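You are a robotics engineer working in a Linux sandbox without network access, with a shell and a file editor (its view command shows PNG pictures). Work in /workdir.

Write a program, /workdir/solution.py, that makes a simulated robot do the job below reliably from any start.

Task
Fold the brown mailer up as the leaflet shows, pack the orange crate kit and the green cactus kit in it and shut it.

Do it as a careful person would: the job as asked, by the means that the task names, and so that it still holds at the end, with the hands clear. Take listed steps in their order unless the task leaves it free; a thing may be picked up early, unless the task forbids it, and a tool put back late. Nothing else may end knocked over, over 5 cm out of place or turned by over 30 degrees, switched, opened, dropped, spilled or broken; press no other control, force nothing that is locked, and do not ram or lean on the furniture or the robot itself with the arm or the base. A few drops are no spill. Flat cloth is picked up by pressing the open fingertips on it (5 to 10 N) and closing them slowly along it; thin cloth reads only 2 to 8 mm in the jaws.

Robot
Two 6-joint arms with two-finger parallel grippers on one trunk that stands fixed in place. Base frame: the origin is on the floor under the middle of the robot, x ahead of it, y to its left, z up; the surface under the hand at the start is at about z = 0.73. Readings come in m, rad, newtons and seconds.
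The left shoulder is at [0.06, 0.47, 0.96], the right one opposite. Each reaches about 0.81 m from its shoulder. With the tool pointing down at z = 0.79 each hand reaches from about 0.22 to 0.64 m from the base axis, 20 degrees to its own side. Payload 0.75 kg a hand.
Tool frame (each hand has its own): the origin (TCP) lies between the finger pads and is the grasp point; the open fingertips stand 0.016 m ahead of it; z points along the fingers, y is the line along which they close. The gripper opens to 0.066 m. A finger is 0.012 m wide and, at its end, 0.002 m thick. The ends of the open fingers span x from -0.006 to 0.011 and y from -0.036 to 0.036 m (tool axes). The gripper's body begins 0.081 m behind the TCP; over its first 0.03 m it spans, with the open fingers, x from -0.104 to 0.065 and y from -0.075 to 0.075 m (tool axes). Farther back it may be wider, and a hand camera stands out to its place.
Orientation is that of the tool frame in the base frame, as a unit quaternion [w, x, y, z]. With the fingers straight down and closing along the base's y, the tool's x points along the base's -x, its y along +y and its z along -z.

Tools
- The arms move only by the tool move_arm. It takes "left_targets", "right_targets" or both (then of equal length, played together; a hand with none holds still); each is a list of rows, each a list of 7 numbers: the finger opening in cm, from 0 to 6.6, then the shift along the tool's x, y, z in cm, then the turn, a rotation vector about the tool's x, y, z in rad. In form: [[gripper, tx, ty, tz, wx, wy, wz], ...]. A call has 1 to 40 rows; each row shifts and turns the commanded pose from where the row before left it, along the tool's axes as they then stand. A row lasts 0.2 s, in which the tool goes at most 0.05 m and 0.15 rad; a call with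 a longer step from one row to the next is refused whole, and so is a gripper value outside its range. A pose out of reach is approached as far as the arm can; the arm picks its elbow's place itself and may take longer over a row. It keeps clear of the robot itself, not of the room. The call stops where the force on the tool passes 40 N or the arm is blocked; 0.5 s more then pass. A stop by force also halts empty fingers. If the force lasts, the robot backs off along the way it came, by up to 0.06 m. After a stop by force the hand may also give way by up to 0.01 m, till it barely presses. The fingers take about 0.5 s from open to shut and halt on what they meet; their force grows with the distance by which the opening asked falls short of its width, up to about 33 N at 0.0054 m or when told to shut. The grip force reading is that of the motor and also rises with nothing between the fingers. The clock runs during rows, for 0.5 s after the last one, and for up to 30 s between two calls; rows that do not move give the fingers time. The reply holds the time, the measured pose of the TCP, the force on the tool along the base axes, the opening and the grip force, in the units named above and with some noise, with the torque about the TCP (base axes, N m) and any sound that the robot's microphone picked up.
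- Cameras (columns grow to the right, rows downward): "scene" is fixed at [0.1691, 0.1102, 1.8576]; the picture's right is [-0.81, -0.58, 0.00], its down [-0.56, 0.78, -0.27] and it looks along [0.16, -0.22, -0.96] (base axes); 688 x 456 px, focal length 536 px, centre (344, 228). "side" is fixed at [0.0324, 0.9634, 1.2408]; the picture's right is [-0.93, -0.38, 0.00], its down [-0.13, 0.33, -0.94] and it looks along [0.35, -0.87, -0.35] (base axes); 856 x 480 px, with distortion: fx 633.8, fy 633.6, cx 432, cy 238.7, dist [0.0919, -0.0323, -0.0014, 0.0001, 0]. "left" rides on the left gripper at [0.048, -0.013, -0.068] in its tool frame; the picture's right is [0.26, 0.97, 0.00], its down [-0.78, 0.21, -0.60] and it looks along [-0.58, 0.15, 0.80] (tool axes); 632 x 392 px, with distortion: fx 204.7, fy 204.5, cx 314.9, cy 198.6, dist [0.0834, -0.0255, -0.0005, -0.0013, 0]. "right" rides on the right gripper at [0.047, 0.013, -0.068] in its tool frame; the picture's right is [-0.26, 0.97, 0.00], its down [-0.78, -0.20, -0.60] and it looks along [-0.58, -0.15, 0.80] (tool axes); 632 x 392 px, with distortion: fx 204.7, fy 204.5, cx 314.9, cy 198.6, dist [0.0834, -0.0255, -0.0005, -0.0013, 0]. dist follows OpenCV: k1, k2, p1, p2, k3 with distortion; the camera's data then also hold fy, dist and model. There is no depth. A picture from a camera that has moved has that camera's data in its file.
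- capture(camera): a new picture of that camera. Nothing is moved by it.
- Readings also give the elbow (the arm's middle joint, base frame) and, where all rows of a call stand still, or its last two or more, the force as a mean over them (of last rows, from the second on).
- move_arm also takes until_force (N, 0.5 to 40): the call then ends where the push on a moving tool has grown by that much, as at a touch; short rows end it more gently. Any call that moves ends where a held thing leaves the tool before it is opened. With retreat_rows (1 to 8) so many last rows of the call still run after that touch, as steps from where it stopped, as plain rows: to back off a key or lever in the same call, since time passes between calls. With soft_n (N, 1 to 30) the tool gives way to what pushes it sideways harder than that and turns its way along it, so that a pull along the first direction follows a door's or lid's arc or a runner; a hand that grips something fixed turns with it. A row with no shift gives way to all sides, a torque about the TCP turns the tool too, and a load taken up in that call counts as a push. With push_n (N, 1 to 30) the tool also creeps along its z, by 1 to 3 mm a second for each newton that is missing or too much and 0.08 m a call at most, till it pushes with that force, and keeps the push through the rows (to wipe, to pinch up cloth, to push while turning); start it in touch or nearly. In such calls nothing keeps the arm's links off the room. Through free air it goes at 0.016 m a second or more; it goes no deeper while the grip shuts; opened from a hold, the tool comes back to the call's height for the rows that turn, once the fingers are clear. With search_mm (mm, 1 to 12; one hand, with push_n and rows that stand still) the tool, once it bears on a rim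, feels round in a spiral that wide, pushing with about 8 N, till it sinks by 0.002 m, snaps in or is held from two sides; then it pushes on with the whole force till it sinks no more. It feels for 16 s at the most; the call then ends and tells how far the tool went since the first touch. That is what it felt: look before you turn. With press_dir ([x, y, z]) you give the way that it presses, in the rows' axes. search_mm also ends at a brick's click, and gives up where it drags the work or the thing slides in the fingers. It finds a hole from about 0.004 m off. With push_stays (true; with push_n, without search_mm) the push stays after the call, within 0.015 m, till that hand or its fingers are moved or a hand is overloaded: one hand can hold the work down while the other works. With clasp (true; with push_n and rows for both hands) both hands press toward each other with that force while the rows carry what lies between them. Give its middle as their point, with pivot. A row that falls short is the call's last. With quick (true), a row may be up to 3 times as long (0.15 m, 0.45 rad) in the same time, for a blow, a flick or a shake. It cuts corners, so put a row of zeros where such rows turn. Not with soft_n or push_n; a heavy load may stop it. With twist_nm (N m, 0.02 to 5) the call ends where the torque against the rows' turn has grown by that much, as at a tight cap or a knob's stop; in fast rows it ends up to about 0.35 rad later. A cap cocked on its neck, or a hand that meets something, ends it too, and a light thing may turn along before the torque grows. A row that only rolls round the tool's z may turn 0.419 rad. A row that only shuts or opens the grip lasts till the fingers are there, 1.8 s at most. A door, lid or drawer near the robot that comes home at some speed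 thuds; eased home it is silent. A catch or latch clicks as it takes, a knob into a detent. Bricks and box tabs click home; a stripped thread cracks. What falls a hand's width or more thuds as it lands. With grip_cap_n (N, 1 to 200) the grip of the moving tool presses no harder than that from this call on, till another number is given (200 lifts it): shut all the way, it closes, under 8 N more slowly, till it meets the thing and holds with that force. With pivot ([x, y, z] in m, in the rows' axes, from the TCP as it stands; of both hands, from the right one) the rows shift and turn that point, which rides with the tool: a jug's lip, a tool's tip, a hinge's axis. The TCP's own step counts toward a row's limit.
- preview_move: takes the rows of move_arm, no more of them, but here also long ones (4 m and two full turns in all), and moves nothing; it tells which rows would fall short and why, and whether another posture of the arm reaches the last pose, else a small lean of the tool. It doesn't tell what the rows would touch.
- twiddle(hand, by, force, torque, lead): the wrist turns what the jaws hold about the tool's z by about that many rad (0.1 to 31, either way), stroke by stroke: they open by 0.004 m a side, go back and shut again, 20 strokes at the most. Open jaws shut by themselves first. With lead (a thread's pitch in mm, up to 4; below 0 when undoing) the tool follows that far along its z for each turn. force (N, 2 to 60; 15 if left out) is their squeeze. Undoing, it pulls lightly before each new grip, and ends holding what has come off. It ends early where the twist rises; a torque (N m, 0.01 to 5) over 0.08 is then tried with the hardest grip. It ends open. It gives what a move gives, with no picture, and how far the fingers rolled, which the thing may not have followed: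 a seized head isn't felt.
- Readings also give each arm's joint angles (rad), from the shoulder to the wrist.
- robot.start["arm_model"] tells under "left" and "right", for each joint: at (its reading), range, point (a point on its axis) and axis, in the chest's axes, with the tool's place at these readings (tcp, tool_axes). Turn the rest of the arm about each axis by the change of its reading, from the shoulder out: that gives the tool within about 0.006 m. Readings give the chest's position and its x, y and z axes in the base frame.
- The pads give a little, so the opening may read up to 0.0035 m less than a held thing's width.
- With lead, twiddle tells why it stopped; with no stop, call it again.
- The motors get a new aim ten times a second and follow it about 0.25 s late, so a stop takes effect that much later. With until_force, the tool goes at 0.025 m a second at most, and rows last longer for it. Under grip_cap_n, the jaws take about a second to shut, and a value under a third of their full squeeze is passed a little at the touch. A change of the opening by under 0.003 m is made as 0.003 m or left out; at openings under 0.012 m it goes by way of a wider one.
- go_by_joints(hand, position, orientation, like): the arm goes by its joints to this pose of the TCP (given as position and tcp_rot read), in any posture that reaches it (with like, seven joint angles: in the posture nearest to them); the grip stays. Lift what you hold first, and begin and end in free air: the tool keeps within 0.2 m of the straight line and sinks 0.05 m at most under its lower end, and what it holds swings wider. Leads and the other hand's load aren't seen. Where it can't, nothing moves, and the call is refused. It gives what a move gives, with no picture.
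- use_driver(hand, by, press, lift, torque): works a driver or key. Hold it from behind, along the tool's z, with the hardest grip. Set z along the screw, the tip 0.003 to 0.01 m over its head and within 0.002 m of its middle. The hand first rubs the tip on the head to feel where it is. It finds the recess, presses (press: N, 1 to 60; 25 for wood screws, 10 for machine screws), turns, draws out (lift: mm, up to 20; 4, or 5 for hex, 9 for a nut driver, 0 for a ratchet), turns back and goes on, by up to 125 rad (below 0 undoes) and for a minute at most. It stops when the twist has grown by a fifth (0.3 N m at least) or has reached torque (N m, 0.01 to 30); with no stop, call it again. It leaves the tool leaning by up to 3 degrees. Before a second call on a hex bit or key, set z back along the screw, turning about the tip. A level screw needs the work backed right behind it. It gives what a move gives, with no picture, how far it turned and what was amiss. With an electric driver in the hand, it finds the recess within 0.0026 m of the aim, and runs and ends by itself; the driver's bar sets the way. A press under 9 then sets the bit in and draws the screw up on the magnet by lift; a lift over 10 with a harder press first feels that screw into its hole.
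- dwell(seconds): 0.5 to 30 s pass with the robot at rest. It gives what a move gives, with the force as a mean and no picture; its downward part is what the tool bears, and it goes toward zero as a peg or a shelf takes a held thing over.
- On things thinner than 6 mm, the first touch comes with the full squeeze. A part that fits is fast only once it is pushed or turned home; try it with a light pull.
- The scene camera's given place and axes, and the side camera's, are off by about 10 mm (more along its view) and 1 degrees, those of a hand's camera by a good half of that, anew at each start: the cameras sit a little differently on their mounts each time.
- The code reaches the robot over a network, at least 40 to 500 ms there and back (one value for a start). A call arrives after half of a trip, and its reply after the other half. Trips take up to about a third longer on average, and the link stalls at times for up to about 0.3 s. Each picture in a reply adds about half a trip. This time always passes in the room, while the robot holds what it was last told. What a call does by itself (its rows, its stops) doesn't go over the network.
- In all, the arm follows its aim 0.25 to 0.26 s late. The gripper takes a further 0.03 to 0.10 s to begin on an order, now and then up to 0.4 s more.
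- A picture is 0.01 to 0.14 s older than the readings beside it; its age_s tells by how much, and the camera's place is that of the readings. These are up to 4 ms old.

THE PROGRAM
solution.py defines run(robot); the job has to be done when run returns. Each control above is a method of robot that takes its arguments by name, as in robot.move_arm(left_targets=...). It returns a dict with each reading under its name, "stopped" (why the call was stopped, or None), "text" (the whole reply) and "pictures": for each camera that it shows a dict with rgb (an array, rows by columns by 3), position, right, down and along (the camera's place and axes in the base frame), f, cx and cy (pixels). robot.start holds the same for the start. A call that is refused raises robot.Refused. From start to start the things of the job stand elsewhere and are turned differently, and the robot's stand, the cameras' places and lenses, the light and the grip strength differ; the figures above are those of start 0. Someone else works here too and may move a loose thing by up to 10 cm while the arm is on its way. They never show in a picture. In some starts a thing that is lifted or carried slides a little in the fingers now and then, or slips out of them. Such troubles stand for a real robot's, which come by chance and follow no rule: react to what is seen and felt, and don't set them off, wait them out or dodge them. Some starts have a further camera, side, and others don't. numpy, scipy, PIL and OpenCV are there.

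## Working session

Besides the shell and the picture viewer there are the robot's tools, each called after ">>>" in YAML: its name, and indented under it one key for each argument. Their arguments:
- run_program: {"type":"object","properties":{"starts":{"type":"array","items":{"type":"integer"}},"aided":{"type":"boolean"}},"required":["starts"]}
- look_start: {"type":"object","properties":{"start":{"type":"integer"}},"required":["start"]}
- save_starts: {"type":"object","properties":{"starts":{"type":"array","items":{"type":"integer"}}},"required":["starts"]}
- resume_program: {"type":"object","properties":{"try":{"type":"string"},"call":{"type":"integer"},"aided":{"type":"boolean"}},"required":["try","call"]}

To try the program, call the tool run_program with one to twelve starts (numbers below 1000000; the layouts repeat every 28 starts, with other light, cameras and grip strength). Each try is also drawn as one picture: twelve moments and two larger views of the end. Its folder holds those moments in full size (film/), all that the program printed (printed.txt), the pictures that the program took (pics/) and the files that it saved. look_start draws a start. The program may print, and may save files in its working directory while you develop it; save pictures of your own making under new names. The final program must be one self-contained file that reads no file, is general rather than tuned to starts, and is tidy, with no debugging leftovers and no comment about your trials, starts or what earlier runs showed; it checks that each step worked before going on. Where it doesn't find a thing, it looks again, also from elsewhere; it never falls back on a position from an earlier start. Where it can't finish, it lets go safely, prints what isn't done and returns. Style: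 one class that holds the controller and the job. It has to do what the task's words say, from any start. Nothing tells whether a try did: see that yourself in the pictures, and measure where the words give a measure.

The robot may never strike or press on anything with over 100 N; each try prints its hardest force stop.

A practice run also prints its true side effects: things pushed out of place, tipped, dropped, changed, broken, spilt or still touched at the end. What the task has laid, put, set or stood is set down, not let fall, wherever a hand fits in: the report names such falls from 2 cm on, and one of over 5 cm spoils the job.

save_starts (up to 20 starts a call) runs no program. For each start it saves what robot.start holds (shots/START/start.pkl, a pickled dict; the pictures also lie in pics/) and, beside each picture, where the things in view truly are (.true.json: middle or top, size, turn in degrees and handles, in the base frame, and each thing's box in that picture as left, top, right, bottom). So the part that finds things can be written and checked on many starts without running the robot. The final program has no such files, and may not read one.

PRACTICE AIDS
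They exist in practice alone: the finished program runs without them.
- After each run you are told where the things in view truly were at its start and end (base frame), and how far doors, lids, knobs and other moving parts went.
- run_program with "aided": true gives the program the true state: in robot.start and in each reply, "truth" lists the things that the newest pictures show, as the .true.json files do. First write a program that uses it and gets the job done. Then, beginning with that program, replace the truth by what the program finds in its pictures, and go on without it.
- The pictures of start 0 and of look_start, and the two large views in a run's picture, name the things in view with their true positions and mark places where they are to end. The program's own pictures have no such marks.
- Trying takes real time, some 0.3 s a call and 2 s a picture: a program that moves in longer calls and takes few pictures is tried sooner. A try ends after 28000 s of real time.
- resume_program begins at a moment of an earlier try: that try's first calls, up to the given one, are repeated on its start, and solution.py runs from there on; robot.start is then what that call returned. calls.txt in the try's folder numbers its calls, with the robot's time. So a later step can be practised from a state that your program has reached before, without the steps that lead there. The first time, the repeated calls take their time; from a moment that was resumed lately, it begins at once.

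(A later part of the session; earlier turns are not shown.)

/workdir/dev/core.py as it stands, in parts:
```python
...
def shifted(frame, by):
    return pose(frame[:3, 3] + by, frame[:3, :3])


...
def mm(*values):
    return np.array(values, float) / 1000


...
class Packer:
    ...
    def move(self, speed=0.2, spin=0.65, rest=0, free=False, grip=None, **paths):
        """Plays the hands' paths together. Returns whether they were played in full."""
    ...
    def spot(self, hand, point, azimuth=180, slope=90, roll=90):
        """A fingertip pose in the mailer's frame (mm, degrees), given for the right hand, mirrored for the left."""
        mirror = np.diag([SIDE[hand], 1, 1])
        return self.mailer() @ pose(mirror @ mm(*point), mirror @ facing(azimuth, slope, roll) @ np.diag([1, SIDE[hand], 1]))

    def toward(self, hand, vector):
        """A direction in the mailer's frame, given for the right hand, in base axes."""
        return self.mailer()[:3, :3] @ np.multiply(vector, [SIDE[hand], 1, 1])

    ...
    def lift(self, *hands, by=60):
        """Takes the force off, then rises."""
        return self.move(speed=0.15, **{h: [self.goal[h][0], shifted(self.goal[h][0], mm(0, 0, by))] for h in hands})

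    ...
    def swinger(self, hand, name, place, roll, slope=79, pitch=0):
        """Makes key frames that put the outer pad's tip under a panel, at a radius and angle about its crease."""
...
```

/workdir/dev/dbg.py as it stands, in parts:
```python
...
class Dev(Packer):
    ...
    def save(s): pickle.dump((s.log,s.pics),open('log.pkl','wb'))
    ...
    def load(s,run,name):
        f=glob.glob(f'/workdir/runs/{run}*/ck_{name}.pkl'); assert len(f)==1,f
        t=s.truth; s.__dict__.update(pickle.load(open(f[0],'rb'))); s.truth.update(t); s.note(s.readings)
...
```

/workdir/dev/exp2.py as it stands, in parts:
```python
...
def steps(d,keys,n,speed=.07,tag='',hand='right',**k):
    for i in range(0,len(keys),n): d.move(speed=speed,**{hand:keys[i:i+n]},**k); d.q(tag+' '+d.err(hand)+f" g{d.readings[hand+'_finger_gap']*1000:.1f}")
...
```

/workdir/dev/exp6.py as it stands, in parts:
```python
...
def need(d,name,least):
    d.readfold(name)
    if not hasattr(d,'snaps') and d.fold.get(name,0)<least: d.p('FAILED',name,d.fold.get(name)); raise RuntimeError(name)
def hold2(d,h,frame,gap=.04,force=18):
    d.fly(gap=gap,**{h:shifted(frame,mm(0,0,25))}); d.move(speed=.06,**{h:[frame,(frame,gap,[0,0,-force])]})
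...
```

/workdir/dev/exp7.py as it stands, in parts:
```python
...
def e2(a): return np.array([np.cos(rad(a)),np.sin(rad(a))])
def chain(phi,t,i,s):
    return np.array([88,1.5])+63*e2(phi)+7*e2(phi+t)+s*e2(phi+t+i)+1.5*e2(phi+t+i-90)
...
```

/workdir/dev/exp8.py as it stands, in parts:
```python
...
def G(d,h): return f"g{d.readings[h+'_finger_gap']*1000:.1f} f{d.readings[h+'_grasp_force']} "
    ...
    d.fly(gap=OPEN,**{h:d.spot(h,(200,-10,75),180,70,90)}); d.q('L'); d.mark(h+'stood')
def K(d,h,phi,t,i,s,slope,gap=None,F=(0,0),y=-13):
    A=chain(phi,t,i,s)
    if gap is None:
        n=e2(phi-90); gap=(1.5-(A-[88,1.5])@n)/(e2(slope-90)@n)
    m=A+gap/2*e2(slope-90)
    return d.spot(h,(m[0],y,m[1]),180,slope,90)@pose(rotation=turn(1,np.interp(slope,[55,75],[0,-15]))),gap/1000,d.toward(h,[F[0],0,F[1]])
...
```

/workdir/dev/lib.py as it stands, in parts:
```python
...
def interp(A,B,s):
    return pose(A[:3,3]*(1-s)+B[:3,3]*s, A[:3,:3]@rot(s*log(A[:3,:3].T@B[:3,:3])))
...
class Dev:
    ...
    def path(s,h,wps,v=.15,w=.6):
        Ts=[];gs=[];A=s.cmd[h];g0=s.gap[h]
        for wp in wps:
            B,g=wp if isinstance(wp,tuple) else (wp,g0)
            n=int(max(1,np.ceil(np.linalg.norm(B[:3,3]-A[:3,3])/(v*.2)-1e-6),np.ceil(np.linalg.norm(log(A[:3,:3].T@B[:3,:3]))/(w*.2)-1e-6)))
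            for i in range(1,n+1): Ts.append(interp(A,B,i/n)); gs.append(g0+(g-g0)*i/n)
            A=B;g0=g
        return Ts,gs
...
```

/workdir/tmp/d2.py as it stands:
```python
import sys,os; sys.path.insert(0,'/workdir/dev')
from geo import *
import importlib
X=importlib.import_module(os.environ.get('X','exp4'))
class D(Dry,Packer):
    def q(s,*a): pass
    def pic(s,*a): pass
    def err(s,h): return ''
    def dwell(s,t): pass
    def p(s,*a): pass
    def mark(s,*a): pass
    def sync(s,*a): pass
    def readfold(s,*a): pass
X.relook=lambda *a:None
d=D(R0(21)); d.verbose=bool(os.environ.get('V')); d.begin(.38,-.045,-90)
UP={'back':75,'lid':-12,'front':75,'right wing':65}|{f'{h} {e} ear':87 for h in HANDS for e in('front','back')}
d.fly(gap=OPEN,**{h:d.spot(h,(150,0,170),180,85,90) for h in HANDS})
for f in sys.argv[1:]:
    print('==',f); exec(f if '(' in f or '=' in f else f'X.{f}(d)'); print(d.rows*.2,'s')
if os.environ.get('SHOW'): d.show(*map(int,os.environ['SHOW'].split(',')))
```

```bash
cd /workdir
dev/L 27 49 1 40 | sed -E 's/ (rlw|low)=[-0-9]+//g' | cut -c1-200; cat dev/exp3.py | head -14; python3 - <<'E'
import json,glob
for s in (0,5,21):
    f=sorted(glob.glob(f'/workdir/shots/{s}/pics/*scene*.true.json'))[0]
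    t=json.load(open(f)); t=t if isinstance(t,list) else t.get('things',t)
    for x in t:
        if 'mailer' in x['name'] and s==0: print({k:v for k,v in x.items() if k not in('box',)})
E
```

```text
56 91s edge g65.7 f0.7 r e[-1.6 3.3 1.3] F[-5.2 -7.1 3.5] | 0.39 -0.042 -92.0 0 bw=33 lfe=1
58 98s squeezed g65.0 f7.7 r e[0.2 0.2 -0.4] F[-4. -4.4 21.] | 0.391 -0.042 -92.0 0 bw=33 lfe=1
 STOPPED stopped in row 9 (right hand): the force on the tool passed its limit at 40 N (the readings are from after the
59 101s a26 g63.0 f0.0 r e[0. 0. 0.] F[-1.9 -3.4 0.8] | 0.396 -0.042 -93.0 0 bw=33 fw=6 lfe=1
60 103s opened g65.9 f0.2 r e[-1.5 0.9 -0.4] F[2.1 5.6 12.3] | 0.398 -0.044 -94.0 1 bw=33 fw=5 lfe=1
61 109s squeezed g57.4 f8.5 r e[-1.7 -0.3 -0.2] F[1.9 4.3 12.6] | 0.394 -0.045 -94.0 0 bw=32 fw=4 lfe=1
62 112s a36 g56.8 f15.8 r e[0.6 4.4 1.9] F[-13.2 -15.4 30.3] | 0.399 -0.041 -94.0 0 bw=32 fw=40 lfe=1
63 114s opened g65.8 f0.1 r e[1.2 2.2 -0.3] F[5.9 9.3 10.8] | 0.398 -0.042 -94.0 0 bw=32 fw=13 lfe=1
64 116s squeezed g57.7 f9.1 r e[-0.4 1.3 -0.3] F[-1.9 0.2 11.3] | 0.392 -0.043 -94.0 0 bw=32 fw=13 lfe=1
65 120s a36 g56.6 f13.9 r e[0.1 6.3 0.1] F[-13. -12.6 29.1] | 0.395 -0.04 -94.0 0 bw=32 fw=50 lfe=1 row=1
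66 122s opened g65.9 f0.0 r e[0.1 1.2 -0.5] F[4.4 6.6 11.7] | 0.395 -0.043 -94.0 0 bw=32 fw=22 lfe=1
67 124s left it | 0.395 -0.043 -94.0 0 bw=32 fw=22 lfe=1
CHECKPOINT pried call 69 clock 125.1
77 141s r e[24.3 -3.5 13.7] F[9.8 0.6 12.5] g0.0 | 0.395 -0.043 -94.0 0 bw=134 fw=22 lfe=1 lid=-17
78 150s top l e[1.2 0.5 -0.9] F[-3.6 3.8 23.3] | 0.395 -0.043 -94.0 0 bw=136 fw=22 lbe=-3 lfe=1 lid=-21 rbe=-3
79 152s r e[0.3 0.9 -1.] F[-9.7 -2.7 4.7] g0.0 | 0.395 -0.043 -94.0 0 bw=76 fw=22 lbe=-1 lfe=1 lid=-8 rbe=-1 tf=-1
80 153s out | 0.395 -0.043 -94.0 0 bw=76 fw=22 lbe=-1 lfe=1 rbe=-1
CHECKPOINT back call 83 clock 155.9
88 165s l e[10.2 5.2 -0.1] F[-3.3 -0.3 -7.2] g59.4 | 0.401 -0.041 -96.0 0 bw=72 fw=50 lfe=1 lid=-8 rbe=-1
89 167s l e[7.4 4.8 -0.6] F[-9.7 13.5 2.] g30.2 | 0.405 -0.04 -98.0 0 bw=72 fw=78 lfe=1 lid=-8 rbe=-1 row=1
90 168s l e[6.1 2.3 3.4] F[-9.4 11.1 3.7] g25.5 | 0.405 -0.04 -99.0 0 bw=72 fw=110 lbe=-1 lfe=1 rbe=-1 row=1
91 170s l e[4.3 0.6 8.6] F[-9.9 12.2 12.1] g25.5 | 0.405 -0.04 -99.0 0 bw=72 fw=140 lbe=-1 lfe=-7 rbe=-1 rfe=-7
92 179s top | 0.405 -0.04 -99.0 0 bw=72 fw=143 lbe=-1 lfe=-17 rbe=-1 rfe=-17
98 184s | 0.405 -0.041 -99.0 0 bw=72 fw=77 lfe=-4 lid=-8 rbe=-1 rfe=-4 tf=-1
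CHECKPOINT front call 98 clock 183.7
105 197s r e[4.6 -4.4 -1.2] F[7.5 0.1 -9.3] g0.0 | 0.405 -0.041 -99.0 0 bw=82 fw=77 lbe=-1 lfe=-4 rbe=44 rfe=-4
106 199s r e[2.5 -0.1 0.5] F[-6.8 -4.3 4.1] g0.0 | 0.405 -0.041 -99.0 0 bw=57 fw=77 lbe=-1 lfe=-4 lid=-8 rbe=148
107 202s top | 0.405 -0.041 -99.0 0 bw=57 fw=77 lbe=-1 lfe=-4 lid=-8 rbe=148
108 204s done | 0.405 -0.041 -99.0 0 bw=58 fw=77 lbe=-1 lfe=-4 rbe=83
111 208s r e[0.7 0.5 -1.3] F[-5.3 -1.7 3.7] g0.0 | 0.405 -0.041 -99.0 0 bw=58 fw=91 lbe=-1 lfe=-4 rbe=83 rfe=61
112 210s r e[3.8 -2.4 -0.2] F[-0.8 -2.9 4.3] g0.0 | 0.405 -0.041 -99.0 0 bw=58 fw=71 lbe=-1 lfe=-4 rbe=83 rfe=144
113 213s top | 0.405 -0.041 -99.0 0 bw=58 fw=71 lbe=-1 lfe=-4 rbe=83 rfe=145
114 215s done | 0.405 -0.041 -99.0 0 bw=58 fw=71 lbe=-1 lfe=-4 rbe=83 rfe=81
CHECKPOINT rightears call 118 clock 217.2
125 228s pressed | 0.406 -0.042 -99.0 0 bw=58 fw=71 lbe=-1 lfe=-4 rbe=83 rfe=81
 l e[2.8 2.2 0.1] F[-0.6 17.4 25.5] | r e[-0.8 1.7 2.2] F[-7.2 -20.2 12.1]
126 232s pried | 0.406 -0.042 -99.0 0 bw=58 fw=71 lbe=-1 lfe=-4 rbe=83 rfe=81 riw=66 rwt=5
 l e[2.6 2.3 0.3] F[4.9 0. 21.7] | r e[-1.8 -5.9 -3.5] F[-5.6 -10. 11.2]
127 233s released | 0.406 -0.042 -99.0 0 bw=58 fw=71 lbe=-1 lfe=-4 rbe=83 rfe=81 riw=31
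129 239s r e[2.8 -1.1 -0.8] F[-5.2 -4.9 4.5] g24.5 | 0.406 -0.042 -99.0 0 bw=58 fw=71 lbe=-1 lfe=-4 rbe=83 rfe=81 riw=153 rwt=9
from core import *
from exp1 import calibrate,relook,VIEWS
from exp2 import steps,pinch_wing
def start(d,x=.338,y=-.035):
    d.fly(left=d.spot('left',(100,0,100)),right=d.spot('right',(170,0,100)))
    d.hold('left',d.spot('left',(20,45,3),185,68,80)); d.q('held')
    d.drag('left',np.r_[x-d.state[-3],y-d.state[-2],0]); d.q('dragged'); d.lift('left',by=25)
def lift_lid(d,top=98):
    d.hold('left',d.spot('left',(40,170,3),150,55,60))
    d.fly(gap=OPEN,right=d.spot('right',(135,120,70),180,79,90)); relook(d,'right'); d.sync(True)
    d.pry('right','left',d.swinger('right','wing',183,90),55.5,80); d.q('released'); d.fold['right wing']=36
    wk=pinch_wing(d,6)
    d.lift('left',by=30); d.hold('left',d.spot('left',(45,-15,3),175,50,0))
    def at(a):
{'name': 'brown mailer', 'centre': [0.333, -0.262, 0.731], 'size': [0.176, 0.113, 0.003], 'yaw': -72.0, 'tilt': 0, 'foot_top_z': [0.73, 0.733]}
{'name': 'brown mailer inside', 'top': [0.337, -0.261, 0.733], 'size': [0.132, 0.086], 'yaw': -72.0}
{'name': 'brown mailer back wall', 'centre': [0.417, -0.235, 0.731], 'moves': 'turns', 'axis': [0.31, -0.95, 0.0], 'pivot': [0.387, -0.244, 0.731], 'now': -0.0, 'shut_open': [90.0, 0.0]}
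{'name': 'brown mailer right outer wall', 'centre': [0.37, -0.376, 0.731], 'moves': 'turns', 'axis': [-0.95, -0.31, 0.0], 'pivot': [0.36, -0.346, 0.731], 'now': -0.0, 'shut_open': [90.0, 0.0]}
{'name': 'brown mailer front wall', 'centre': [0.25, -0.289, 0.731], 'moves': 'turns', 'axis': [-0.31, 0.95, 0.0], 'pivot': [0.28, -0.279, 0.731], 'now': 0.0, 'shut_open': [90.0, 0.0]}
{'name': 'brown mailer right back ear', 'centre': [0.45, -0.34, 0.731], 'handles': [[0.452, -0.36, 0.731]], 'moves': 'turns', 'axis': [-0.95, -0.31, 0.0], 'pivot': [0.444, -0.315, 0.731], 'now': 0.0, 'shut_open': [90.0, 0.0]}
{'name': 'brown mailer right front ear', 'centre': [0.285, -0.393, 0.731], 'handles': [[0.294, -0.41, 0.731]], 'moves': 'turns', 'axis': [-0.95, -0.31, 0.0], 'pivot': [0.275, -0.37, 0.731], 'now': -0.0, 'shut_open': [90.0, 0.0]}
{'name': 'brown mailer right wall top', 'centre': [0.381, -0.409, 0.731], 'moves': 'turns', 'axis': [-0.95, -0.31, 0.0], 'pivot': [0.38, -0.406, 0.731], 'now': 0.0, 'shut_open': [90.0, 0.0]}
{'name': 'brown mailer left outer wall', 'centre': [0.297, -0.148, 0.731], 'moves': 'turns', 'axis': [0.95, 0.31, 0.0], 'pivot': [0.306, -0.178, 0.731], 'now': -0.0, 'shut_open': [90.0, 0.0]}
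{'name': 'brown mailer left back ear', 'centre': [0.382, -0.131, 0.731], 'handles': [[0.372, -0.113, 0.731]], 'moves': 'turns', 'axis': [0.95, 0.31, 0.0], 'pivot': [0.392, -0.154, 0.731], 'now': 0.0, 'shut_open': [90.0, 0.0]}
```

```bash
cd /workdir
cat > dev/exp9.py <<'E'
from exp8 import *
def ear2(d,h,name,top=140):
    s=1 if name=='back ear' else -1; d.sync(); wall=name.split()[0]; d.readfold(wall); b=d.fold[wall]
    def at(a,r=40,out=0,z=0):
        p=d.on(h,name,(85+r,s*(56.5+36),-3),{name:a,wall:np.interp(a,[0,40],[b,85])})
        return shifted(d.spot(h,p,180+s*np.interp(a,[0,90,150],[8,-5,-8]),26,25),d.toward(h,mm(out,0,z)))
    d.fly(gap=0,**{h:[at(-28,38,55,25),at(-28,38)]}); d.fold[own(h,name)]=-90
    steps(d,[at(a) for a in np.linspace(-10,top,12)],6,hand=h)
    d.move(speed=.06,**{h:[at(a) for a in np.linspace(top,60,5)[1:]]}); d.move(**{h:at(60,40,70,25)}); d.fold[own(h,name)]=75; d.q('done'); need(d,own(h,name),50)
def ears2(d,h,holder=(55,-10,180,62,180)):
    o=HANDS[h=='left']; d.sync(); d.readfold('back','lid','front')
    d.fly(**{h:[d.spot(h,(160,0,110),180,60,60),d.spot(h,(190,30,75),180,26,25)],o:d.spot(o,(holder[0]+20,holder[1],120),*holder[2:])})
    hold2(d,o,d.spot(o,(*holder[:2],3),*holder[2:]))
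    ear2(d,h,'back ear'); ear2(d,h,'front ear'); d.lift(o,by=95); d.pic(h); d.pic(o); d.mark(h+'ears')
def raise_flap(d,h,holder=(20,-8,180,72,180)):
    o=HANDS[h=='left']; d.sync()
    d.fly(gap=OPEN,**{h:d.spot(h,(190,0,120),180,79,90),o:[d.spot(o,(130,0,130),180,60,90),d.spot(o,(holder[0]+5,holder[1],110),*holder[2:])]})
    hold2(d,o,d.spot(o,(*holder[:2],3),*holder[2:]))
    d.pry(h,o,d.swinger(h,'inner',0,90),62,78,10); d.q('released'); need(d,own(h,'inner'),12)
    def at(phi,i,s,slope=79):
        A=chain(phi,8,i,62)-(62-s)*e2(max(phi+8+i,slope)); A[1]=max(A[1],2); m=A-33*e2(slope-90)
        return d.spot(h,(m[0],-5,m[1]),180,slope,90)
    d.move(speed=.1,**{h:[shifted(at(0,5,48),d.toward(h,mm(12,0,5))),shifted(at(0,5,48),d.toward(h,mm(8,0,0)))]}); d.fold[own(h,'inner')]=0
    steps(d,[at(*k) for k in ((0,20,48),(10,30,48),(25,35,48),(45,35,48),(65,35,48),(80,35,48),(92,35,48))],3,hand=h,tag='raise',speed=.1)
    d.move(speed=.12,**{h:[at(70,25,48),at(45,20,48),shifted(at(40,20,48),mm(0,0,35))]}); d.q('raised'); d.mark(h+'raised')
def grab(d,h,shift=0,F=12):
    d.sync(); d.readfold('back','front',own(h,'back ear'),own(h,'front ear'))
    def edge(name,L,ch={}): return d.on(h,name,(85+L,(1 if name[0]=='b' else -1)*(56.5+np.interp(L,[28,53],[58.5,44.5])),1.5),ch)
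    Ls=np.linspace(20,53,34); P={n:np.array([edge(n,L) for L in Ls]) for n in('back ear','front ear')}
    j={n:np.abs(P[n][:,1]-(shift+s*33)).argmin() for n,s in(('back ear',1),('front ear',-1))}
    d.p('grab',{n:(Ls[k],P[n][k]) for n,k in j.items()})
    def at(w,z=0):
        a,b=[edge(n,Ls[j[n]],{n.split()[0]:d.fold[n.split()[0]]*(1-w)+92*w,n:d.fold[own(h,n)]*(1-w)+85*w}) for n in P]
        m=(a+b)/2; return d.spot(h,m+[0,0,z],180,84,180),min(OPEN,(a[1]-b[1]-2)/1000)
    d.lift(h,by=90); d.fly(gap=OPEN,**{h:at(0,20)[0]}); d.pic(h)
    K=[(*at(0),[0,0,-4])]+[(*at(w),[0,0,-7]) for w in(.3,.6,1)]; K.append((K[-1][0],K[-1][1]-.004,[0,0,-F]))
    d.move(speed=.04,**{h:at(0)}); d.fold.update(back=90,front=90)
    steps(d,K,1,hand=h,tag='grab',speed=.04,rest=2); d.pic(h); d.mark(h+'grab')
def over(d,h,sl=35):
    d.sync(); k=lambda *a,**kw:K(d,h,*a,**kw); d.readfold(own(h,'outer'),own(h,'inner')); p0=d.fold[own(h,'outer')]; i0=d.fold[own(h,'inner')]
    T,g,_=k(p0,0,i0,14,sl,0)
    d.fly(gap=0,**{h:[d.spot(h,(210,-13,100),180,45,90),shifted(T,d.toward(h,mm(30,0,0)))]}); d.fold[own(h,'outer')]=0;d.fold[own(h,'inner')]=0
    i=i0+10; n=lambda t,f:f*e2(180+t+i)
    steps(d,[k(p0,0,i0,14,sl,0),k(65,3,i0+3,14,sl,0),k(80,5,i0+5,14,sl,0),k(91,8,i0+8,14,sl,0,(-1.5,0))],2,hand=h,tag='up'); d.mark(h+'up')
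    steps(d,[k(91,t,i,s,sl,g,n(t,5)) for t,s,g in((20,15,10),(35,17,20),(50,19,None),(70,21,None),(92,23,None))],1,hand=h,tag='top',rest=1); d.pic(h); d.mark(h+'top')
    steps(d,[k(90,90,i,s,sl,None,(0,-f)) for i,s,sl,f in((50,27,48,4),(60,33,58,4),(72,39,70,4),(82,44,80,4),(87,46,86,4),(92,48,90,4))],1,hand=h,tag='in',rest=1)
    T,g,F=d.goal[h]; d.move(rest=3,**{h:(T,0,F)}); d.q('shut '+G(d,h)); d.mark(h+'shut')
    d.move(speed=.05,rest=3,**{h:[(T,g) for g in (.016,.022,.03)]}); d.q('opened '+G(d,h)); d.pic(h); d.mark(h+'opened')
E
X=exp9 python3 tmp/d2.py "d.readings['right_grasp_force']=0; d.begin(.402,-.04,-103); d.fold=dict(UP)|{'left back ear':0,'left front ear':0,'right wing':51}" "X.ears2(d,'left')" "X.raise_flap(d,'right')" "d.fold|={'right outer':45,'right inner':28}" "X.grab(d,'left')" "X.over(d,'right')" 2>&1 | grep -v 'rfe=[-0-9]*$' | cut -c1-150
```

```text
== d.readings['right_grasp_force']=0; d.begin(.402,-.04,-103); d.fold=dict(UP)|{'left back ear':0,'left front ear':0,'right wing':51}
0.0 s
== X.ears2(d,'left')
3 ears2:13>hold2:13 r 6 r.f+/rbe=-0 r.f-/rfe=-1 r.rail/rw=-1
4 ear2:7>fly:577 l 4 left Q2LIM 1.28 
5 ear2:8>steps:8 l 6 left Q2LIM 1.21 
14 ears2:14>lift:586 r 7 r.f+/rbe=-0 r.f-/rfe=-1 r.rail/rw=-1
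25.0 s
== X.raise_flap(d,'right')
25 raise_flap:24>steps:8 r 7 HANDS 5 cmd 39 
26 raise_flap:24>steps:8 r 2 HANDS 4 cmd 32 
27 raise_flap:25 r 8 HANDS 2 cmd 36 
49.6 s
== d.fold|={'right outer':45,'right inner':28}
49.6 s
== X.grab(d,'left')
30 grab:37 l 3 l.f+/lfe=-1 l.f-/lbe=-1
31 grab:38>steps:8 l 1 l.f+/lfe=1 l.f-/lbe=1 l.rail/lw=0
32 grab:38>steps:8 l 1 l.f+/lfe=-1 l.f-/lbe=-1 l.rail/lw=-0
33 grab:38>steps:8 l 1 l.f+/lfe=1 l.f-/lbe=1 l.rail/lid=7 l.rail/lw=-1
34 grab:38>steps:8 l 1 l.f+/lfe=1 l.f-/lbe=1 l.rail/lid=4 l.rail/lw=-1
35 grab:38>steps:8 l 1 l.f+/lfe=2 l.f-/lbe=2 l.rail/lid=4 l.rail/lw=-1
59.6 s
== X.over(d,'right')
46 over:46>steps:8 r 3 right SING q5=0.23..0.28 JUMP 0.49 r.f-/rfe=1 r.d405/rw=-0
47 over:46>steps:8 r 2 r.f-/rfe=1 r.d405/rw=-1 r.d405/lid=7
48 over:46>steps:8 r 1 r.f-/rfe=1 r.d405/lid=5 r.d405/rw=-1
49 over:46>steps:8 r 1 r.f+/rfe=3 r.f-/rfe=1 r.d405/lid=4 r.d405/rw=-1
50 over:47 r 1 r.f+/rfe=-1 r.f-/rfe=-1 r.d405/lid=4 r.d405/rw=-1
51 over:48 r 3 r.d405/lid=4 r.d405/rw=-1
80.2 s
```

```bash
cd /workdir; python3 - <<'E'
s=open('dev/exp9.py').read()
s=s.replace("holder=(55,-10,180,62,180)","holder=(5,-10,180,72,180)").replace("[8,-5,-8]),26,25)","[8,-5,-8]),31,25)").replace("d.spot(h,(190,30,75),180,26,25)","d.spot(h,(190,30,85),180,31,25)")
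s=s.replace("holder=(20,-8,180,72,180)","holder=(10,-8,180,70,180)")
s=s.replace("m=A-33*e2(slope-90)\n        return d.spot(h,(m[0],-5,m[1]),180,slope,90)","g=np.interp(phi,[10,60],[66,10]); m=A-g/2*e2(slope-90)\n        return d.spot(h,(m[0],-15,m[1]),180,slope,90),g/1000")
s=s.replace("[shifted(at(0,5,48),d.toward(h,mm(12,0,5))),shifted(at(0,5,48),d.toward(h,mm(8,0,0)))]","[shifted(at(0,5,48)[0],d.toward(h,mm(12,0,5))),shifted(at(0,5,48)[0],d.toward(h,mm(8,0,0)))]").replace("shifted(at(40,20,48),mm(0,0,35))","shifted(at(40,20,48)[0],mm(0,0,35))")
open('dev/exp9.py','w').write(s)
E
sed -i 's/F=(0,0),y=-13/F=(0,0),y=-20/' dev/exp8.py
X=exp9 python3 tmp/d2.py "d.readings['right_grasp_force']=0; d.begin(.402,-.04,-103); d.fold=dict(UP)|{'left back ear':0,'left front ear':0,'right wing':51}" "X.ears2(d,'left')" "X.raise_flap(d,'right')" 2>&1 | grep -v 'rfe=[-0-9]*$' | cut -c1-150
cat > solution.py <<'E'
import sys; sys.path.insert(0,'/workdir/dev')
from dbg import *
import exp9 as X
def run(robot):
    d=Dev(robot)
    try: d.load('034_start49','repushed'); d.ncall=134; d.lift('left',by=110); X.ears2(d,'left'); X.raise_flap(d,'right'); X.grab(d,'left'); X.over(d,'right')
    except RuntimeError: pass
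    finally: d.save()
E
```

```text
== d.readings['right_grasp_force']=0; d.begin(.402,-.04,-103); d.fold=dict(UP)|{'left back ear':0,'left front ear':0,'right wing':51}
0.0 s
== X.ears2(d,'left')
4 ear2:7>fly:577 l 4 left Q2LIM 1.24 
5 ear2:8>steps:8 l 6 left Q2LIM 1.18 
25.0 s
== X.raise_flap(d,'right')
49.2 s
```

>>> resume_program:
  try: "034_start49"
  call: 134
  aided: true

```text
start 49: the program ran to its end; ended at 361 s after 58 calls; force stops 0; side effects: mailer right front ear is still touched; mailer right dust is still touched; picture: runs/039_start49/film.png
truly, at the start (base frame, m): brown mailer middle [0.297, -0.045, 0.731], turned -93.0 degrees; orange crate kit middle [0.491, 0.193, 0.738], turned -96.0 degrees; brown mailer inside top [0.301, -0.046, 0.733], turned -93.0 degrees; green cactus kit middle [0.346, 0.296, 0.739], turned -103.0 degrees; pink-potted cactus middle [0.43, 0.365, 0.753], turned -81.0 degrees; blue-potted cactus middle [0.49, 0.365, 0.745], turned -63.0 degrees; yellow-potted cactus middle [0.49, 0.425, 0.747], turned -72.0 degrees; red-potted cactus middle [0.43, 0.425, 0.745], turned -90.0 degrees; white-potted cactus middle [0.55, 0.365, 0.749], turned -45.0 degrees; black-potted cactus middle [0.55, 0.425, 0.753], turned -54.0 degrees; bare slate base middle [0.487, 0.55, 0.738], turned -90.0 degrees; brown mailer front wall middle [0.209, -0.04, 0.731], turned to 0.0 degrees (shut 90.0, open 0.0); brown mailer right outer wall middle [0.29, -0.165, 0.731], turned to -0.0 degrees (shut 90.0, open 0.0); brown mailer back wall middle [0.385, -0.051, 0.731], turned to -0.0 degrees (shut 90.0, open 0.0); brown mailer right front ear middle [0.204, -0.15, 0.731], turned to -0.0 degrees (shut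 90.0, open 0.0); brown mailer right wall top middle [0.288, -0.2, 0.731], turned to 0.0 degrees (shut 90.0, open 0.0)
truly, at the end (base frame, m): brown mailer middle [0.384, 0.0, 0.731], turned -102.0 degrees; orange crate kit middle [0.52, 0.199, 0.738], turned -69.0 degrees; brown mailer inside top [0.388, -0.001, 0.733], turned -102.0 degrees; green cactus kit middle [0.346, 0.296, 0.739], turned -103.0 degrees; brown mailer right outer wall middle [0.36, -0.118, 0.735], turned to 5.6 degrees (shut 90.0, open 0.0); brown mailer right wall top middle [0.353, -0.152, 0.738], turned to -1.5 degrees (shut 90.0, open 0.0); brown mailer left back ear middle [0.448, 0.086, 0.767], turned to 59.3 degrees (shut 90.0, open 0.0); brown mailer right inner wall middle [0.346, -0.182, 0.752], turned to 21.3 degrees (shut 90.0, open 0.0); brown mailer right back ear middle [0.408, -0.095, 0.768], turned to 82.2 degrees (shut 90.0, open 0.0); brown mailer right front ear middle [0.326, -0.087, 0.765], turned to 61.9 degrees (shut 90.0, open 0.0); brown mailer left front ear middle [0.364, 0.105, 0.764], turned to 55.2 degrees (shut 90.0, open 0.0); brown mailer left outer wall middle [0.408, 0.117, 0.732], turned to 0.0 degrees (shut 90.0, open 0.0); brown mailer back wall middle [0.449, -0.014, 0.762], turned to 71.6 degrees (shut 90.0, open 0.0); brown mailer front wall middle [0.324, 0.012, 0.762], turned to 81.8 degrees (shut 90.0, open 0.0); brown mailer left wall top middle [0.415, 0.151, 0.732], turned to 0.1 degrees (shut 90.0, open 0.0); brown mailer left lid wing middle [0.503, 0.078, 0.841], turned to -1.3 degrees (shut 90.0, open 0.0)
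truly, parts that move: brown mailer front wall turns from 90 (shut) to 0 (open) degrees: 0 at the start, 0 to 92.8 on the way, 81.8 at the end; brown mailer right outer wall turns from 90 (shut) to 0 (open) degrees: -0 at the start, -0.1 to 16.1 on the way, 5.6 at the end; brown mailer back wall turns from 90 (shut) to 0 (open) degrees: -0 at the start, -0 to 82 on the way, 71.6 at the end; brown mailer right front ear turns from 90 (shut) to 0 (open) degrees: -0 at the start, -0 to 66.7 on the way, 61.9 at the end; brown mailer right wall top turns from 90 (shut) to 0 (open) degrees: 0 at the start, -3.3 to 7.9 on the way, -1.5 at the end; brown mailer left outer wall turns from 90 (shut) to 0 (open) degrees: 0 at the start, 0 to 0.1 on the way, 0 at the end; brown mailer left front ear turns from 90 (shut) to 0 (open) degrees: -4.5 at the start, -4.5 to 126.2 on the way, 55.2 at the end; brown mailer left back ear turns from 90 (shut) to 0 (open) degrees: -1.1 at the start, -1.1 to 129.2 on the way, 59.3 at the end
```

```bash
cd /workdir; dev/L 39 | sed -E 's/ (lid|tf|low)=[-0-9]+//g' | cut -c1-220
```

```text
140 281s l e[4.4 3.4 -0.5] F[10.7 -4.1 -1.] g0.0 | 0.402 -0.04 -103.0 0 bw=82 fw=68 lbe=48 lfe=-4 llw=-1 rbe=83 rfe=64
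141 283s l e[1.1 0.7 0.7] F[-6.9 6. 4.9] g0.0 | 0.402 -0.04 -103.0 0 bw=66 fw=68 lbe=129 lfe=-4 llw=-1 rbe=83 rfe=64
143 286s done | 0.402 -0.04 -103.0 0 bw=66 fw=68 lbe=65 lfe=-4 llw=-1 rbe=83 rfe=64
145 290s l e[-0.9 -2.2 0.4] F[-7.5 5.4 4.7] g0.0 | 0.402 -0.04 -103.0 0 bw=66 fw=93 lbe=65 lfe=58 rbe=83 rfe=64
146 292s l e[3.8 1.7 -1.4] F[-3.7 3.8 3.3] g0.0 | 0.402 -0.04 -103.0 0 bw=66 fw=76 lbe=65 lfe=126 rbe=83 rfe=64
148 295s done | 0.402 -0.04 -103.0 0 bw=66 fw=76 lbe=65 lfe=64 rbe=83 rfe=64
CHECKPOINT leftears call 151 clock 297.3
157 310s pressed | 0.403 -0.041 -103.0 0 bw=66 fw=76 lbe=65 lfe=64 rbe=83 rfe=64
 l e[3.2 -1.4 0.9] F[9. 6.4 21.9] | r e[-0.6 0.6 2.8] F[-8.5 -18.6 11.8]
158 314s pried | 0.403 -0.041 -103.0 0 bw=66 fw=76 lbe=65 lfe=64 rbe=83 rfe=64 riw=61 rlw=51 rwt=7
 l e[2.7 -1.4 1.3] F[0.4 4.1 21.] | r e[-2.6 -9.2 -4.4] F[-5.2 -10.2 9.5]
159 315s released | 0.403 -0.041 -103.0 0 bw=66 fw=76 lbe=65 lfe=64 rbe=83 rfe=64 riw=28 rlw=51
161 319s raise r e[1.3 -2.9 0.2] F[0.8 -1.1 -5.1] g49.0 | 0.403 -0.041 -103.0 0 bw=66 fw=76 lbe=65 lfe=64 rbe=83 rfe=64 riw=48 rlw=51 row=16 rwt=8
162 321s raise r e[-1.7 -2.4 -0.6] F[-5.6 -6.8 0.5] g9.1 | 0.403 -0.041 -103.0 0 bw=66 fw=76 lbe=65 lfe=64 rbe=83 rfe=64 rlw=51 row=5 rwt=-1
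163 322s raise r e[-0.8 -3.7 -1.3] F[-6. -8.5 0.9] g9.1 | 0.403 -0.041 -103.0 0 bw=66 fw=76 lbe=65 lfe=64 rbe=83 rfe=64 rlw=51 row=5 rwt=-1
164 324s raised | 0.403 -0.041 -103.0 0 bw=66 fw=76 lbe=65 lfe=64 rbe=83 rfe=64 riw=28 rlw=51 row=5 rwt=-1
CHECKPOINT rightraised call 164 clock 324.1
grab {'back ear': (np.float64(51.0), array([106.6, 33.4, 62.2])), 'front ear': (np.float64(42.0), array([103.3, -32.6, 60.]))}
169 330s grab l e[0.4 0.8 0.5] F[1.4 -0.6 10.] g65.2 | 0.404 -0.041 -103.0 0 bw=66 fw=76 lbe=64 lfe=64 llw=-1 rbe=83 rfe=64 riw=28 rlw=51
170 332s grab l e[2.9 4.8 -2.2] F[-8.2 10.4 8.] g46.8 | 0.404 -0.045 -103.0 0 bw=76 fw=77 lbe=61 lfe=61 llw=-1 rbe=83 rfe=64 riw=28 rlw=51
171 333s grab l e[-0.8 4.1 -7.4] F[-8.5 10.7 3.] g31.6 | 0.402 -0.047 -101.0 0 bw=76 fw=79 lbe=61 lfe=60 llw=-1 rbe=83 rfe=64 riw=28 rlw=51
172 334s grab l e[-1.8 3.7 -8.9] F[-7.7 9.4 2.8] g15.5 | 0.402 -0.047 -101.0 0 bw=76 fw=79 lbe=61 lfe=60 llw=-1 rbe=83 rfe=64 riw=28 rlw=51
173 336s grab l e[-3.5 5.1 -15.8] F[-6.1 8.2 3.6] g11.5 | 0.402 -0.047 -101.0 0 bw=76 fw=79 lbe=61 lfe=59 llw=-1 rbe=83 rfe=64 riw=28 rlw=51
CHECKPOINT leftgrab call 174 clock 335.6
176 341s up r e[3.7 -6.2 -2.7] F[-0.1 -1.1 -6.5] g0.0 | 0.402 -0.046 -101.0 0 lbe=61 lfe=59 llw=-1 rbe=83 rfe=64 riw=21 rlw=51 row=5 rwt=-2
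177 342s up r e[0.1 -3.5 -3.2] F[-5.2 -3.3 4.] g0.0 | 0.402 -0.046 -101.0 0 fw=79 lbe=61 lfe=59 llw=-1 rbe=83 rfe=64 rlw=51 row=5 rwt=-2
CHECKPOINT rightup call 177 clock 342.1
178 343s top r e[-4.5 -3.3 -8.4] F[-4.1 -4.6 4.5] g9.9 | 0.402 -0.046 -101.0 0 fw=79 lbe=61 lfe=59 rbe=83 rfe=64 riw=21 rlw=51 row=5 rwt=-2
179 344s top r e[-1.2 -4.8 -7.5] F[-4. -4. 6.7] g19.7 | 0.401 -0.046 -101.0 0 fw=80 lbe=61 lfe=58 rbe=83 rfe=67 riw=21 rlw=51 row=5 rwt=-2
180 346s top r e[6.5 1.5 10.1] F[-6.4 -4.2 24.1] g43.8 | 0.395 -0.045 -101.0 0 fw=93 lbe=59 lfe=55 llw=-1 rbe=82 rfe=63 rlw=51
181 347s top r e[6.3 -11.2 -11.] F[1.2 0.1 3.7] g50.8 | 0.393 -0.044 -102.0 0 fw=84 lbe=59 lfe=55 rbe=82 rfe=64 riw=21 rlw=51 row=4 rwt=-1
182 348s top r e[4.5 -13.6 -10.9] F[-2.9 -0.6 6.9] g47.6 | 0.393 -0.045 -102.0 0 fw=84 lbe=59 lfe=55 llw=-1 rbe=82 rfe=64 riw=19 rwt=-2
CHECKPOINT righttop call 183 clock 348.3
184 350s in r e[5.3 -9.7 -7.3] F[0.6 -1.9 -4.5] g36.5 | 0.392 -0.045 -103.0 0 fw=82 lbe=59 lfe=55 rbe=82 rfe=66 riw=21 rlw=51 row=5 rwt=-2
185 352s in r e[4.1 -7.7 -4.3] F[0. -1. -5.1] g30.5 | 0.391 -0.044 -104.0 0 bw=72 fw=82 lbe=59 lfe=55 rbe=82 rfe=66 riw=21 row=5 rwt=-2
186 353s in r e[-3.5 -8.6 -6.3] F[-3.9 -6.6 2.1] g23.5 | 0.389 -0.037 -106.0 0 fw=82 lbe=59 lfe=55 llw=-1 rbe=82 rfe=66 riw=21 row=6 rwt=-2
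187 355s in r e[-1.3 -9.2 -5.6] F[-4.1 -5.7 3.8] g16.5 | 0.388 -0.024 -104.0 0 bw=73 fw=82 lbe=59 lfe=55 llw=-1 rbe=82 rfe=63 riw=21 row=6 rwt=-2
188 356s in r e[-1.7 -8.4 -5.6] F[-4.5 -5.8 4.3] g12.5 | 0.387 -0.015 -102.0 0 bw=73 fw=82 lbe=59 lfe=55 llw=-1 rbe=82 rfe=55 riw=21 row=6 rwt=-2
189 357s in r e[-1.2 -8.2 -5.7] F[-3.9 -7.5 2.5] g9.0 | 0.385 -0.006 -101.0 0 bw=72 fw=82 lbe=59 lfe=55 llw=-1 rbe=82 rfe=55 riw=21 row=6 rwt=-2
190 358s shut g0.0 f25.4 | 0.384 -0.004 -101.0 0 bw=72 fw=82 lbe=59 lfe=55 llw=-1 rbe=82 rfe=56 riw=21 row=6 rwt=-2
CHECKPOINT rightshut call 190 clock 358.5
191 361s opened g29.5 f0.0 | 0.384 -0.001 -102.0 0 bw=72 fw=82 lbe=59 lfe=55 llw=-1 rbe=82 rfe=62 riw=21 row=6 rwt=-2
CHECKPOINT rightopened call 192 clock 360.6
```

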